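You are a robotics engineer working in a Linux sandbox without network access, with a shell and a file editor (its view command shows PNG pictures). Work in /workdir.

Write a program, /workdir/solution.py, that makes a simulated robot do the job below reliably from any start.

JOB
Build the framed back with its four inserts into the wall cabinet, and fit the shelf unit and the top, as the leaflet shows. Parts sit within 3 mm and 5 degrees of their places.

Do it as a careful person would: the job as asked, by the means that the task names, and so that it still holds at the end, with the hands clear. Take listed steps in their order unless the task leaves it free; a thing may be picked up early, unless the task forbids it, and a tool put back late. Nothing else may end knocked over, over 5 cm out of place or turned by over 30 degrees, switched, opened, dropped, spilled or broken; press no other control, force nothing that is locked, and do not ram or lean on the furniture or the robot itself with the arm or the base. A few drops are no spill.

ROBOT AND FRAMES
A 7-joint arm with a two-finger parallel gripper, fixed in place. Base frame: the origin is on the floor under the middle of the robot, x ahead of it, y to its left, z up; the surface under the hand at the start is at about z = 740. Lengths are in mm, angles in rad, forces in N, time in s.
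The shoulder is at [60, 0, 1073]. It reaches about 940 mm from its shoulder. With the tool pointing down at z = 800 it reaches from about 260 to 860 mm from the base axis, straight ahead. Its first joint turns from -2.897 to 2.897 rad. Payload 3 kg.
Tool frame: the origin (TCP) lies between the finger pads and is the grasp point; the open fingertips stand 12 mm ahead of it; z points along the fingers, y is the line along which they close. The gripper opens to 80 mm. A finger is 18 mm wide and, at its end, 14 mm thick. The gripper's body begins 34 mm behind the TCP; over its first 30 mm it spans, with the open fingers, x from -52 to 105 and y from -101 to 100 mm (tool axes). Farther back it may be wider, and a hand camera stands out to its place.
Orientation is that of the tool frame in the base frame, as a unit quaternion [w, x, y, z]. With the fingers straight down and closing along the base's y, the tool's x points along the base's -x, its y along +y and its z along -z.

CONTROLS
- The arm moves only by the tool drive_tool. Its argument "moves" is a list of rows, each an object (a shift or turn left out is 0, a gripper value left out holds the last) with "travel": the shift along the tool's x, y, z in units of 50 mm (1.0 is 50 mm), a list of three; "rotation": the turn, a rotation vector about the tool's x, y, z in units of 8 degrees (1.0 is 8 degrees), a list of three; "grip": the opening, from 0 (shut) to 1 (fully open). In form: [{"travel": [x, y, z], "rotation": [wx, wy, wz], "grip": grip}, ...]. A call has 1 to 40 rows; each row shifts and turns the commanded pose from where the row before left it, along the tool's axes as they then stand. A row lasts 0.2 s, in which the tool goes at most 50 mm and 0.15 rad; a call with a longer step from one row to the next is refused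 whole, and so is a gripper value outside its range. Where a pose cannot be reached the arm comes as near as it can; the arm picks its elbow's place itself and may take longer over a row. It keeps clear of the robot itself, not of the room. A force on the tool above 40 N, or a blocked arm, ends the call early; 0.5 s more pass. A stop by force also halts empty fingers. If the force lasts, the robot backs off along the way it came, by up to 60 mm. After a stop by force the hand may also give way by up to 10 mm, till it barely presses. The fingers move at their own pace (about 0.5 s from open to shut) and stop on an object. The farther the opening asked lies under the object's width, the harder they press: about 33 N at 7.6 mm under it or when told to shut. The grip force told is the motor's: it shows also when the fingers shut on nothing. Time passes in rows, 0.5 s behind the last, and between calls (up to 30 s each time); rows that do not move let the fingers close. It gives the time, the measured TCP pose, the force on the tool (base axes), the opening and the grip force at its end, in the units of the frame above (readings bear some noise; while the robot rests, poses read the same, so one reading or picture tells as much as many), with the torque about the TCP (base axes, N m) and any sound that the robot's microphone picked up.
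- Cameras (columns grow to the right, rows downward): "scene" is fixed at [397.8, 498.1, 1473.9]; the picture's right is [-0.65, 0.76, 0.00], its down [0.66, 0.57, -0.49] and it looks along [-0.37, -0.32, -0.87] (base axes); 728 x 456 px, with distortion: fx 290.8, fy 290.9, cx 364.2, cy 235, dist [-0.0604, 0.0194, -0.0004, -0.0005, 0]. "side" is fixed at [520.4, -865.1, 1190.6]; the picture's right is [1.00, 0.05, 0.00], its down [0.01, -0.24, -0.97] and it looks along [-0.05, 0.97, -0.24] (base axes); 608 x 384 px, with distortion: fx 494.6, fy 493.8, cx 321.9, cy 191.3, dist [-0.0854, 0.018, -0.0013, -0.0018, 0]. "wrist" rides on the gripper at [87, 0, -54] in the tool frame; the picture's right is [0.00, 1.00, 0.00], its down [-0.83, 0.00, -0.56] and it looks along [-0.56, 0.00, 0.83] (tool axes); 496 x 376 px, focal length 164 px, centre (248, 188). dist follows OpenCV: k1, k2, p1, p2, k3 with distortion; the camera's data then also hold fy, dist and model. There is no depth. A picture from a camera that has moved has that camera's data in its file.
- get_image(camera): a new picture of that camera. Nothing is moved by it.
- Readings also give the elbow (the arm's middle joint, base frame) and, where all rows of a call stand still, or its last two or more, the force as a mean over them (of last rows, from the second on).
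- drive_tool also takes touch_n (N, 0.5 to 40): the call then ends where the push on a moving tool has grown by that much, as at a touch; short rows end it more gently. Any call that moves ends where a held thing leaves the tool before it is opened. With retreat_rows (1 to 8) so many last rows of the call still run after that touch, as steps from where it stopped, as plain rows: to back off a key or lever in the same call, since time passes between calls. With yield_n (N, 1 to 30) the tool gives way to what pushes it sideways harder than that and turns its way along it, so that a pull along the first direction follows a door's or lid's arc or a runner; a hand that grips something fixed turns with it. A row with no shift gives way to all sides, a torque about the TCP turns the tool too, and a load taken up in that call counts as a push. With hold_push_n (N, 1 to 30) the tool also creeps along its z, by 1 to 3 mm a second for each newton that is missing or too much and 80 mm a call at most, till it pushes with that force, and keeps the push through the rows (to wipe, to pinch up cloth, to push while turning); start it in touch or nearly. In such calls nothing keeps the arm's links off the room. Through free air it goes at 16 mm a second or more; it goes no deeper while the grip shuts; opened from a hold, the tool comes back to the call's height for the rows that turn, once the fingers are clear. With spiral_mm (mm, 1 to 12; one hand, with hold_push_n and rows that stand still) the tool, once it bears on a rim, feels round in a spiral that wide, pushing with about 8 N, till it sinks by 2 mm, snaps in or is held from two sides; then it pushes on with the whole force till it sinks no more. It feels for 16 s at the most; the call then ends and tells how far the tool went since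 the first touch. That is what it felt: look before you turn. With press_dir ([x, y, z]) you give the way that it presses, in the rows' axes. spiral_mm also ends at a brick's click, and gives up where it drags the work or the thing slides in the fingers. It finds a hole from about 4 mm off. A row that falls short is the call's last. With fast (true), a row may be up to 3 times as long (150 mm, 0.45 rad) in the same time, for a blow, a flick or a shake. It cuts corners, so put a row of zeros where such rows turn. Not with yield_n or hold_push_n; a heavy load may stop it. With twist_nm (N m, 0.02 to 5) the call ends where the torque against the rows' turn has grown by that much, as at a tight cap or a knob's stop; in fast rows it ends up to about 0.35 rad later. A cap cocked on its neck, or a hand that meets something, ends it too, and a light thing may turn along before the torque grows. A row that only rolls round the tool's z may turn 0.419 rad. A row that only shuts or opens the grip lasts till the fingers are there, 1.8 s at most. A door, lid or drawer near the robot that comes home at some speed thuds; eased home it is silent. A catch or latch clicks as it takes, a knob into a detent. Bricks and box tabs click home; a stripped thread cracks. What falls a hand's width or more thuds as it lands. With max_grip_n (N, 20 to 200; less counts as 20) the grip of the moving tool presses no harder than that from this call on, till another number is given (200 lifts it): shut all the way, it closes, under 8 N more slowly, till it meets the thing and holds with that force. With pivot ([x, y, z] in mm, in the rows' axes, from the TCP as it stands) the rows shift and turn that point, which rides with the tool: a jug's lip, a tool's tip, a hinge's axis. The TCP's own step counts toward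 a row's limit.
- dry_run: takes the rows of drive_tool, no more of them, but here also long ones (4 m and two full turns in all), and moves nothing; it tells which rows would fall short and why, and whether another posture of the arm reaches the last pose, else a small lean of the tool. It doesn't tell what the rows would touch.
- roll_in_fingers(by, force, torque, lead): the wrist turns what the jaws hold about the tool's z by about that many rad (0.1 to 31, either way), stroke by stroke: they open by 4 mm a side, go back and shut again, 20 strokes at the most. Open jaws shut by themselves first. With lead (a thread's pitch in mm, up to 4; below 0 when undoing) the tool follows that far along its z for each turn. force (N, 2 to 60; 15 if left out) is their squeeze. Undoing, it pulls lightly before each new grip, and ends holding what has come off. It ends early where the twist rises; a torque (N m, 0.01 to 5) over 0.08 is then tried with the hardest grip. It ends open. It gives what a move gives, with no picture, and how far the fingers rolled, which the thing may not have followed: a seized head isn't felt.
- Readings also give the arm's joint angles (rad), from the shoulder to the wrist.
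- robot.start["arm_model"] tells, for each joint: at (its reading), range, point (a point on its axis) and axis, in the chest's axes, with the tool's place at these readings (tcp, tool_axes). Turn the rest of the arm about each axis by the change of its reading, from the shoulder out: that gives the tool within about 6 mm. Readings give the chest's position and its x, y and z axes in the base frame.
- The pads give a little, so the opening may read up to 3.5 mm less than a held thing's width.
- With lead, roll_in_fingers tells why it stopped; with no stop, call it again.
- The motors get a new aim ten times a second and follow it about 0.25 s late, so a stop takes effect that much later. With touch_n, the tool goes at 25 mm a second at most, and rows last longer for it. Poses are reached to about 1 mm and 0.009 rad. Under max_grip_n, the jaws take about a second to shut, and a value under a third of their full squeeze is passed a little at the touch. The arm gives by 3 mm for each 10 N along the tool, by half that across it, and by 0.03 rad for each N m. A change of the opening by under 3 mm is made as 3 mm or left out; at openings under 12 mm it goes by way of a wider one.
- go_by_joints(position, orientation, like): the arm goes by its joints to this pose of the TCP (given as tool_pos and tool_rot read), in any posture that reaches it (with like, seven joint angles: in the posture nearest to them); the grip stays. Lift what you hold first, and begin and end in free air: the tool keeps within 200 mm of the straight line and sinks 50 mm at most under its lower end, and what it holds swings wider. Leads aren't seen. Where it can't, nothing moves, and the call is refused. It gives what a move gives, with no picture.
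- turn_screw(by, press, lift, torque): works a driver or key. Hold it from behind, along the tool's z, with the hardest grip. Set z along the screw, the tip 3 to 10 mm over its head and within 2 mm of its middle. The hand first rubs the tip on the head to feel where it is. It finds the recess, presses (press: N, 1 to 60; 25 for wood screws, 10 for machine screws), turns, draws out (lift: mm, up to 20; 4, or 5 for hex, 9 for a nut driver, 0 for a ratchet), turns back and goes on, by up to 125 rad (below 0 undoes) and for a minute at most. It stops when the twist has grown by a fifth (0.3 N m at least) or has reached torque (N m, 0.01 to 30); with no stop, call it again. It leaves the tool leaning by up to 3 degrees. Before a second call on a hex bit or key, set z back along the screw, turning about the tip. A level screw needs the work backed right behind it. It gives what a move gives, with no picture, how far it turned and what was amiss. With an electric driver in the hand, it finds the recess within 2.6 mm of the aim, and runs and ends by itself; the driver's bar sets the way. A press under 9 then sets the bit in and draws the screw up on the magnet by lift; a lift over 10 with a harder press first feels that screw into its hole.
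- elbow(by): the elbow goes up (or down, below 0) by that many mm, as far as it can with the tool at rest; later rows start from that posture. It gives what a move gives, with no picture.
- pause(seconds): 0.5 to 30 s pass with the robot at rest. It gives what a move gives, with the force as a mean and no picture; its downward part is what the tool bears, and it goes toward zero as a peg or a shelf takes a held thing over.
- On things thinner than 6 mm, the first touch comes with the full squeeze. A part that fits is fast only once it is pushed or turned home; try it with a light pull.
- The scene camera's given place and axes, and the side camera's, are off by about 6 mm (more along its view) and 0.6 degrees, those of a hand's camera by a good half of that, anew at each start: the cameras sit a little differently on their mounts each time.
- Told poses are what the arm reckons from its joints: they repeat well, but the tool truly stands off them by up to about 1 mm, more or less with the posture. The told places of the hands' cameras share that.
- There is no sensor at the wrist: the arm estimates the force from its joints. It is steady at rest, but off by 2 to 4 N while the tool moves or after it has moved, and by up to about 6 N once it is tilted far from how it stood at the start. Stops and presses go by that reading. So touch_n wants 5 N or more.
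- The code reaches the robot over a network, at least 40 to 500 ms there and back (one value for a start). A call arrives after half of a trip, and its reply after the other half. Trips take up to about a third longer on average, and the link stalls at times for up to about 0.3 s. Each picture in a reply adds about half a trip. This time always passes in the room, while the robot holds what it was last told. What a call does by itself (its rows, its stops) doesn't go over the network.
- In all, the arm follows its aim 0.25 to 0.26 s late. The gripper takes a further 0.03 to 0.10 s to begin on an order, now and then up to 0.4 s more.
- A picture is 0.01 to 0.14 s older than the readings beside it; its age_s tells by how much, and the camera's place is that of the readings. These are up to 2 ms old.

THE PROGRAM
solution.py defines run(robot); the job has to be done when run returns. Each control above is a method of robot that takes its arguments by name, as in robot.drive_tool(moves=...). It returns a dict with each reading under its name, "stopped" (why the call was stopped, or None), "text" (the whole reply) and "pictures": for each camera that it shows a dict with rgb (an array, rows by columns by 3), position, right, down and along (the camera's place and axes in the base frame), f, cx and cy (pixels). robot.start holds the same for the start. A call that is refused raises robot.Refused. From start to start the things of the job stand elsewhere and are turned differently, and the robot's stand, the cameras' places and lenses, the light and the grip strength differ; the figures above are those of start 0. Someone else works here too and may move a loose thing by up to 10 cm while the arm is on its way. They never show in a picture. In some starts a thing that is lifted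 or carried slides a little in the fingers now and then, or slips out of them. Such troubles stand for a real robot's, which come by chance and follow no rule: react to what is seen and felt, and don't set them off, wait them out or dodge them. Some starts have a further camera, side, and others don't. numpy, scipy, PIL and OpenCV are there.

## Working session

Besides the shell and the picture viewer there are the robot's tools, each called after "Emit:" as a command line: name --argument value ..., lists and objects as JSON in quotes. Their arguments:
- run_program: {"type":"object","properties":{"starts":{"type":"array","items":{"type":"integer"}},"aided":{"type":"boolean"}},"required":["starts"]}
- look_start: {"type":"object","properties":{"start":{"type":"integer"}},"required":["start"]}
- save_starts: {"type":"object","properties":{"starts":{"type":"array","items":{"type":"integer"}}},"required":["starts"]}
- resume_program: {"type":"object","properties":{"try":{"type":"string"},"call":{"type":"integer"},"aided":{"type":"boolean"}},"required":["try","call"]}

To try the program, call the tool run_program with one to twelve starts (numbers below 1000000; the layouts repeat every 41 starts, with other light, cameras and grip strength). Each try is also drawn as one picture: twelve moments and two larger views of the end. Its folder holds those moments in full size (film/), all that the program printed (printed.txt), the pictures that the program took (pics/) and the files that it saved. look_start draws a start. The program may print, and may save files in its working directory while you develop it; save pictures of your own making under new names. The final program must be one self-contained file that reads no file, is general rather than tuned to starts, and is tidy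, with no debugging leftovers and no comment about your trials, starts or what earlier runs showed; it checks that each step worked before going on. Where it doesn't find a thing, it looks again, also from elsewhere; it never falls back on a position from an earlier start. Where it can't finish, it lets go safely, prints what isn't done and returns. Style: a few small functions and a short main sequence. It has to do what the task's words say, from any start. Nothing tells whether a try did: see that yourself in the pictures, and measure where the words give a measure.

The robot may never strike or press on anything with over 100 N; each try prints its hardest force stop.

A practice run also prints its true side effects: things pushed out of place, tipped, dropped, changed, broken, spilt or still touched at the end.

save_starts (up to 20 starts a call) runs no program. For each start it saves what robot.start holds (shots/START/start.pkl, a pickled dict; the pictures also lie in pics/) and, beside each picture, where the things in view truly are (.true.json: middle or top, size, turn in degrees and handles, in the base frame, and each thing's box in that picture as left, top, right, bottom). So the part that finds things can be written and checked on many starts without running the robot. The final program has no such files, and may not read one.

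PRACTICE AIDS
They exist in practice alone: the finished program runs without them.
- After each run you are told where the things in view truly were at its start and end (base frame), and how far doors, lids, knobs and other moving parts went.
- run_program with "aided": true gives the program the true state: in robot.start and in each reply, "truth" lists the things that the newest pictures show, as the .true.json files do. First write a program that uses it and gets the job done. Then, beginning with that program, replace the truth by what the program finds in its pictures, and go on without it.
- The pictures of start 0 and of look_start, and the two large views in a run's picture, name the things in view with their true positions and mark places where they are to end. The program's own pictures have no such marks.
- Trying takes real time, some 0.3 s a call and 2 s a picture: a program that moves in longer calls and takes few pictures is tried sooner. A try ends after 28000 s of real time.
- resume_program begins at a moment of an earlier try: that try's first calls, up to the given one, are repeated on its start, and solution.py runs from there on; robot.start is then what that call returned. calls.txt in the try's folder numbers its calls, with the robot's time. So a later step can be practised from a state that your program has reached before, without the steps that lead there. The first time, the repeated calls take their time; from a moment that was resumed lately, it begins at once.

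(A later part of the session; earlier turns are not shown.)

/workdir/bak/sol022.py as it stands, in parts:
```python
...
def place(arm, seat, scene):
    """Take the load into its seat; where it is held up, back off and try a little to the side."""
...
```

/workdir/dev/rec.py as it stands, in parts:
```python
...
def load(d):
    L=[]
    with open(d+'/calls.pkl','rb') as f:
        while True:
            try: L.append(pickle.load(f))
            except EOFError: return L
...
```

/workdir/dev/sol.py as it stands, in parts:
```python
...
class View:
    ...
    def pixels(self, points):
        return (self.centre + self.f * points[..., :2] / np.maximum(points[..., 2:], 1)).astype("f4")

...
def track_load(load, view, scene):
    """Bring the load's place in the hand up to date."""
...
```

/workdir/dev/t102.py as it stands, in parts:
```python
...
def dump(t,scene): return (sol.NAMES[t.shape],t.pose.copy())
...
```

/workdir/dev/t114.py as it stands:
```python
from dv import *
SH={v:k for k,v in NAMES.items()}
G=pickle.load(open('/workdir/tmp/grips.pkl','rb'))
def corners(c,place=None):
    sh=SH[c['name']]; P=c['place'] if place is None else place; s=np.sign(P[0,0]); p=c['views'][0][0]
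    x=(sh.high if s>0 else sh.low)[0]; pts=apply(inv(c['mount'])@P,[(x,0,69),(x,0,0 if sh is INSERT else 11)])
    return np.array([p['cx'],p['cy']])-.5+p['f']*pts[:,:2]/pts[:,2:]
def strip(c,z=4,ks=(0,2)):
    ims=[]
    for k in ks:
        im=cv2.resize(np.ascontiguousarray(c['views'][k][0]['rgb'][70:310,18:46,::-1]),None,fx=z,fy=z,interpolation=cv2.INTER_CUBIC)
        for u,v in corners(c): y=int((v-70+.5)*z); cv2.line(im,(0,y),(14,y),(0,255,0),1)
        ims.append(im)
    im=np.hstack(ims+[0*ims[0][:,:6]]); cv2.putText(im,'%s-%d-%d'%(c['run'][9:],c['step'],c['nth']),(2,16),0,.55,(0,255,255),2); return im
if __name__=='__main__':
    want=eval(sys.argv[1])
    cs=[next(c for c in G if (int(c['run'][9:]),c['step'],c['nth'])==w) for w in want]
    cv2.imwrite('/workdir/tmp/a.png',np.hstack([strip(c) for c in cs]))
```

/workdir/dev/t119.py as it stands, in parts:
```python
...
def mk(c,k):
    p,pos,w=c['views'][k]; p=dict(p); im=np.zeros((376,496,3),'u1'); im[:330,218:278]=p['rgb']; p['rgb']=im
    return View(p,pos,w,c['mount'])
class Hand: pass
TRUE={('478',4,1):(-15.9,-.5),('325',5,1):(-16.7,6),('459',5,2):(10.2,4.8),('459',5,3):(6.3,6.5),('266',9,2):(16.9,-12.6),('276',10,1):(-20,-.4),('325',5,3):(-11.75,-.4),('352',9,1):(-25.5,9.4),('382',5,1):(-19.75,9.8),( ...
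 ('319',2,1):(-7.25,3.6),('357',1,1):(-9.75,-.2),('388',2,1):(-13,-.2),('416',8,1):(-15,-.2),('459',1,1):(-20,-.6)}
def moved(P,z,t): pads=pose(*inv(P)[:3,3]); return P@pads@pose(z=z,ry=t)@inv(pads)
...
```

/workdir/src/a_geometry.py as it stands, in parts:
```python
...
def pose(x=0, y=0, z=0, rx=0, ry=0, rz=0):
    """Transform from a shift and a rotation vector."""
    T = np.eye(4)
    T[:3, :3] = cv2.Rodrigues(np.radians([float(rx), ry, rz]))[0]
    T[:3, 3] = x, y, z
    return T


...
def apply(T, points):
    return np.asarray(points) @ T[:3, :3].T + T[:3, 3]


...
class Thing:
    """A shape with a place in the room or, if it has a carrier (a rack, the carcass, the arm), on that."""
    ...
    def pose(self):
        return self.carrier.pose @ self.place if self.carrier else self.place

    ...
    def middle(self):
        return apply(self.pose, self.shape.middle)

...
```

```bash
cd /workdir/dev && cat > t121.py <<'E'
from t119 import *
def terms(load,views,slips):
    shape, view, pads = load.shape, views[-1], pose(*inv(load.place)[:3, 3])
    i = (shape.axis == 1) & (shape.points[:, 0] * load.place[0, 0] > -20)
    upper = shape.points[i, 2] > shape.middle[2]
    M=np.tile(np.eye(4),(len(slips),1,1)); M[:,:3,:3]=Rotation.from_euler('y',slips[:,1:],degrees=True).as_matrix(); M[:,2,3]=slips[:,0]
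    places = load.place @ pads @ M @ inv(pads)
    points = shape.points[i] @ places[:, :3, :3].transpose(0, 2, 1) + places[:, None, :3, 3]
    u = view.pixels(apply(inv(view.mount), points)); E=[]
    for v in views:
        image = cv2.blur(np.log(v.image + 20), (3, 1))
        fine = cv2.filter2D(image, -1, np.array([-1, -1, -1, 5, 6, 0, -6, -5, 1, 1, 1])[:, None] / 12)
        step = norm(cv2.remap(fine, u, None, cv2.INTER_CUBIC), axis=2)
        red = cv2.remap(cv2.filter2D(cv2.blur(v.redness,(3,1)), -1, np.array([-1,-1,-1,0,1,1,1])[:, None] / 3),u,None,cv2.INTER_CUBIC)
        E.append((step[:,upper].mean(1),red[:,~upper].mean(1)))
    return places,u[:,upper,1].mean(1),u[:,~upper,1].mean(1),*np.min(E,0)
def widthev(load,views,places):
    view=views[-1]; shape=load.shape
    rows=np.arange(100,300,3.); cam=inv(view.mount)@places
    eye=inv(cam)[:,:3,3]; ray=np.c_[0*rows,(rows-view.centre[1])/view.f,1+0*rows]@cam[:,:3,:3]
    t=(shape.hull[0][::2]-eye[:,None,::2,None])/ray[:,:,::2,None]; enter,leave=t.min(3).max(2),t.max(3).min(2); hit=enter<leave
    ev=0
    for v in views:
        g=norm(cv2.Sobel(cv2.blur(v.image,(1,3)),-1,1,0,ksize=1),axis=2)
        both=[v.centre[0]+v.f*(y-eye[:,1,None]-ray[...,1]*enter)/cam[:,0,1,None]/enter for y in (-2,2)]
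        best=0
        for dx in (-1,-.5,0,.5,1):
            best=np.maximum(best,np.sqrt(np.prod([cv2.remap(g,(b+dx).astype('f4'),(rows+0*b).astype('f4'),cv2.INTER_CUBIC).clip(0) for b in both],0)))
        best=best*hit; ev=ev+(best/(best.max(0)+5)).sum(1)/hit.sum(1).clip(1)/len(views)
    return ev
if __name__=='__main__':
  R=[]
  slips=np.array(list(itertools.product(np.arange(-30,20,.25),np.arange(-20,20,.2))))
  for c in [c for c in G if c['name']=='insert'][::2]:
    key=(c['run'][9:],c['step'],c['nth'])
    if c['nth']>1 and key not in TRUE: continue
    vs=[mk(c,k) for k in range(2)]; h=Hand(); h.pose=vs[1].tool; L=Thing(INSERT,moved(c['place'],*TRUE.get(key,(0,0))),h)
    with contextlib.redirect_stdout(io.StringIO()): sol.track_load(L,vs[1],[])
    P,rt,rb,top,bot=terms(L,vs,slips); k0=np.argmin(abs(slips).sum(1)); kb=bot.argmax()
    fam=np.flatnonzero(abs(rb-rb[k0])<.25); w=widthev(L,vs,P[fam]); near=abs(rt[fam]-rt[k0])<3; far=abs(rt[fam]-rt[k0])>6; vis=rt[fam]<306
    R.append((rb[kb]-rb[k0],bot[kb],bot[abs(rb-rb[kb])>4].max(),slips[fam[w.argmax()],0],w.max()-w[near].max(),top[fam[near]].max(),top[fam[far&vis]].max(),rt[k0]))
  R=np.array(R)
  for n,k in zip('brow bpeak bsecond zwidth wloss toptrue topfalse rt'.split(),R.T): print(n,np.percentile(k,[0,3,10,25,50,75,90,97,100]))
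  print((R[:,5]<R[:,6]).mean())
E
python3 t121.py
```

```text
Traceback (most recent call last):
  File "/workdir/dev/t121.py", line 39, in <module>
    P,rt,rb,top,bot=terms(L,vs,slips); k0=np.argmin(abs(slips).sum(1)); kb=bot.argmax()
                    ~~~~~^^^^^^^^^^^^
  File "/workdir/dev/t121.py", line 13, in terms
    step = norm(cv2.remap(fine, u, None, cv2.INTER_CUBIC), axis=2)
                ~~~~~~~~~^^^^^^^^^^^^^^^^^^^^^^^^^^^^^^^^
cv2.error: OpenCV(4.12.0) /io/opencv/modules/imgproc/src/imgwarp.cpp:1713: error: (-215:Assertion failed) dst.cols < SHRT_MAX && dst.rows < SHRT_MAX && src.cols < SHRT_MAX && src.rows < SHRT_MAX in function 'remap'
```

```bash
cd /workdir/dev && sed -i 's/np.arange(-30,20,.25),np.arange(-20,20,.2)/np.arange(-28,18,.25),np.arange(-16,16,.2)/' t121.py && python3 t121.py
```

```text
Traceback (most recent call last):
  File "/workdir/dev/t121.py", line 41, in <module>
    R.append((rb[kb]-rb[k0],bot[kb],bot[abs(rb-rb[kb])>4].max(),slips[fam[w.argmax()],0],w.max()-w[near].max(),top[fam[near]].max(),top[fam[far&vis]].max(),rt[k0]))
                                                                                                                                    ~~~~~~~~~~~~~~~~~~~~~^^
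ValueError: zero-size array to reduction operation maximum which has no identity
```

```bash
cd /workdir/dev && sed -i 's/top\[fam\[far&vis\]\].max()/top[fam[far\&vis]].max(initial=0)/' t121.py && python3 t121.py
```

```text
brow [-8.93 -1.24 -0.67 -0.19  0.26  0.55  0.79  1.11  1.49]
bpeak [0.23 0.3  0.35 0.41 0.48 0.54 0.58 0.64 0.7 ]
bsecond [0.05 0.05 0.06 0.07 0.08 0.1  0.12 0.13 0.16]
zwidth [-7.   -2.96 -1.    0.    1.25  2.5   4.3   8.92 17.75]
wloss [0.   0.   0.   0.   0.01 0.02 0.04 0.06 0.09]
toptrue [0.06 0.07 0.11 0.15 0.19 0.26 0.37 0.56 2.36]
topfalse [0.   0.03 0.05 0.08 0.16 0.29 0.47 0.63 0.84]
rt [123.66 201.64 206.99 217.38 245.78 276.42 290.33 303.6  334.79]
0.42016806722689076
```

```bash
cd /workdir/dev && cat > t122.py <<'E'
from t121 import *
slips=np.array(list(itertools.product(np.arange(-28,18,.25),np.arange(-16,16,.2))))
D=[]
for c in [c for c in G if c['name']=='insert']:
    key=(c['run'][9:],c['step'],c['nth'])
    if c['nth']>1 and key not in TRUE: continue
    vs=[mk(c,k) for k in range(2)]; h=Hand(); h.pose=vs[1].tool; L=Thing(INSERT,moved(c['place'],*TRUE.get(key,(0,0))),h)
    with contextlib.redirect_stdout(io.StringIO()): sol.track_load(L,vs[1],[])
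    P,rt,rb,top,bot=terms(L,vs,slips); k0=np.argmin(abs(slips).sum(1)); fam=np.flatnonzero(abs(rb-rb[k0])<.15); fam=fam[np.argsort(rt[fam])]
    s=np.sign(L.place[0,0]); pts=np.array([(57.5*s,y,69) for y in (-1.2,-.6,0,.6,1.2)])@P[fam][:,:3,:3].transpose(0,2,1)+P[fam][:,None,:3,3]
    D.append(dict(key=key,im=[v.image[:330,218:278] for v in vs],u=vs[1].pixels(apply(inv(vs[1].mount),pts))-np.float32([218,0]),slips=slips[fam],rt=rt[fam],r0=rt[k0],top=top[fam],w=widthev(L,vs,P[fam]),db=rb[bot.argmax()]-rb[k0]))
pickle.dump(D,open('/workdir/tmp/tops.pkl','wb'))
print(len(D),[(d['key'],round(d['db'],1)) for d in D if abs(d['db'])>1.6])
F=[]
for d in D:
    ok=d['rt']<306
    if d['r0']<304 and abs((r:=d['rt'][ok][d['top'][ok].argmax()])-d['r0'])>4: F.append((round(d['r0']),round(r)))
print(len(F),sorted(F))
E
python3 t122.py
```

```text
244 [(('325', 4, 1), np.float32(-8.9)), (('447', 10, 1), np.float32(-1.8))]
99 [(199, 254), (199, 275), (199, 306), (200, 230), (202, 278), (203, 275), (204, 279), (204, 283), (205, 256), (205, 273), (207, 231), (207, 258), (207, 258), (207, 272), (207, 275), (208, 269), (208, 279), (209, 274), (209, 275), (209, 276), (210, 275), (210, 280), (211, 276), (211, 279), (211, 286), (212, 279), (212, 283), (213, 277), (213, 278), (214, 277), (214, 281), (214, 285), (215, 276), (215, 281), (215, 283), (216, 276), (216, 276), (216, 280), (216, 283), (216, 288), (217, 276), (217, 278), (217, 280), (217, 281), (217, 286), (218, 265), (218, 278), (218, 283), (219, 265), (219, 279), (220, 282), (220, 284), (220, 286), (221, 278), (222, 283), (224, 259), (224, 281), (224, 302), (225, 288), (227, 287), (228, 271), (231, 276), (232, 284), (232, 289), (233, 272), (233, 288), (235, 306), (236, 183), (236, 269), (237, 306), (238, 271), (238, 274), (238, 291),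 (240, 287), (241, 274), (241, 274), (241, 287), (244, 276), (244, 295), (245, 294), (246, 277), (246, 279), (247, 276), (247, 276), (249, 276), (249, 284), (252, 280), (253, 272), (253, 274), (253, 279), (254, 280), (256, 306), (258, 286), (260, 295), (272, 290), (278, 299), (279, 298), (288, 305), (290, 302)]
```

```bash
cd /workdir && ls && ls src && wc -l src/*.py
```

```text
__pycache__
bak
dev
pics
runs
shots
solution.py
src
start0
tmp
a_geometry.py
b_vision.py
c_arm.py
d_survey.py
e_planning.py
f_handling.py
g_placing.py
h_main.py
  210 src/a_geometry.py
  321 src/b_vision.py
  159 src/c_arm.py
  182 src/d_survey.py
  316 src/e_planning.py
  207 src/f_handling.py
  317 src/g_placing.py
   50 src/h_main.py
 1762 total
```

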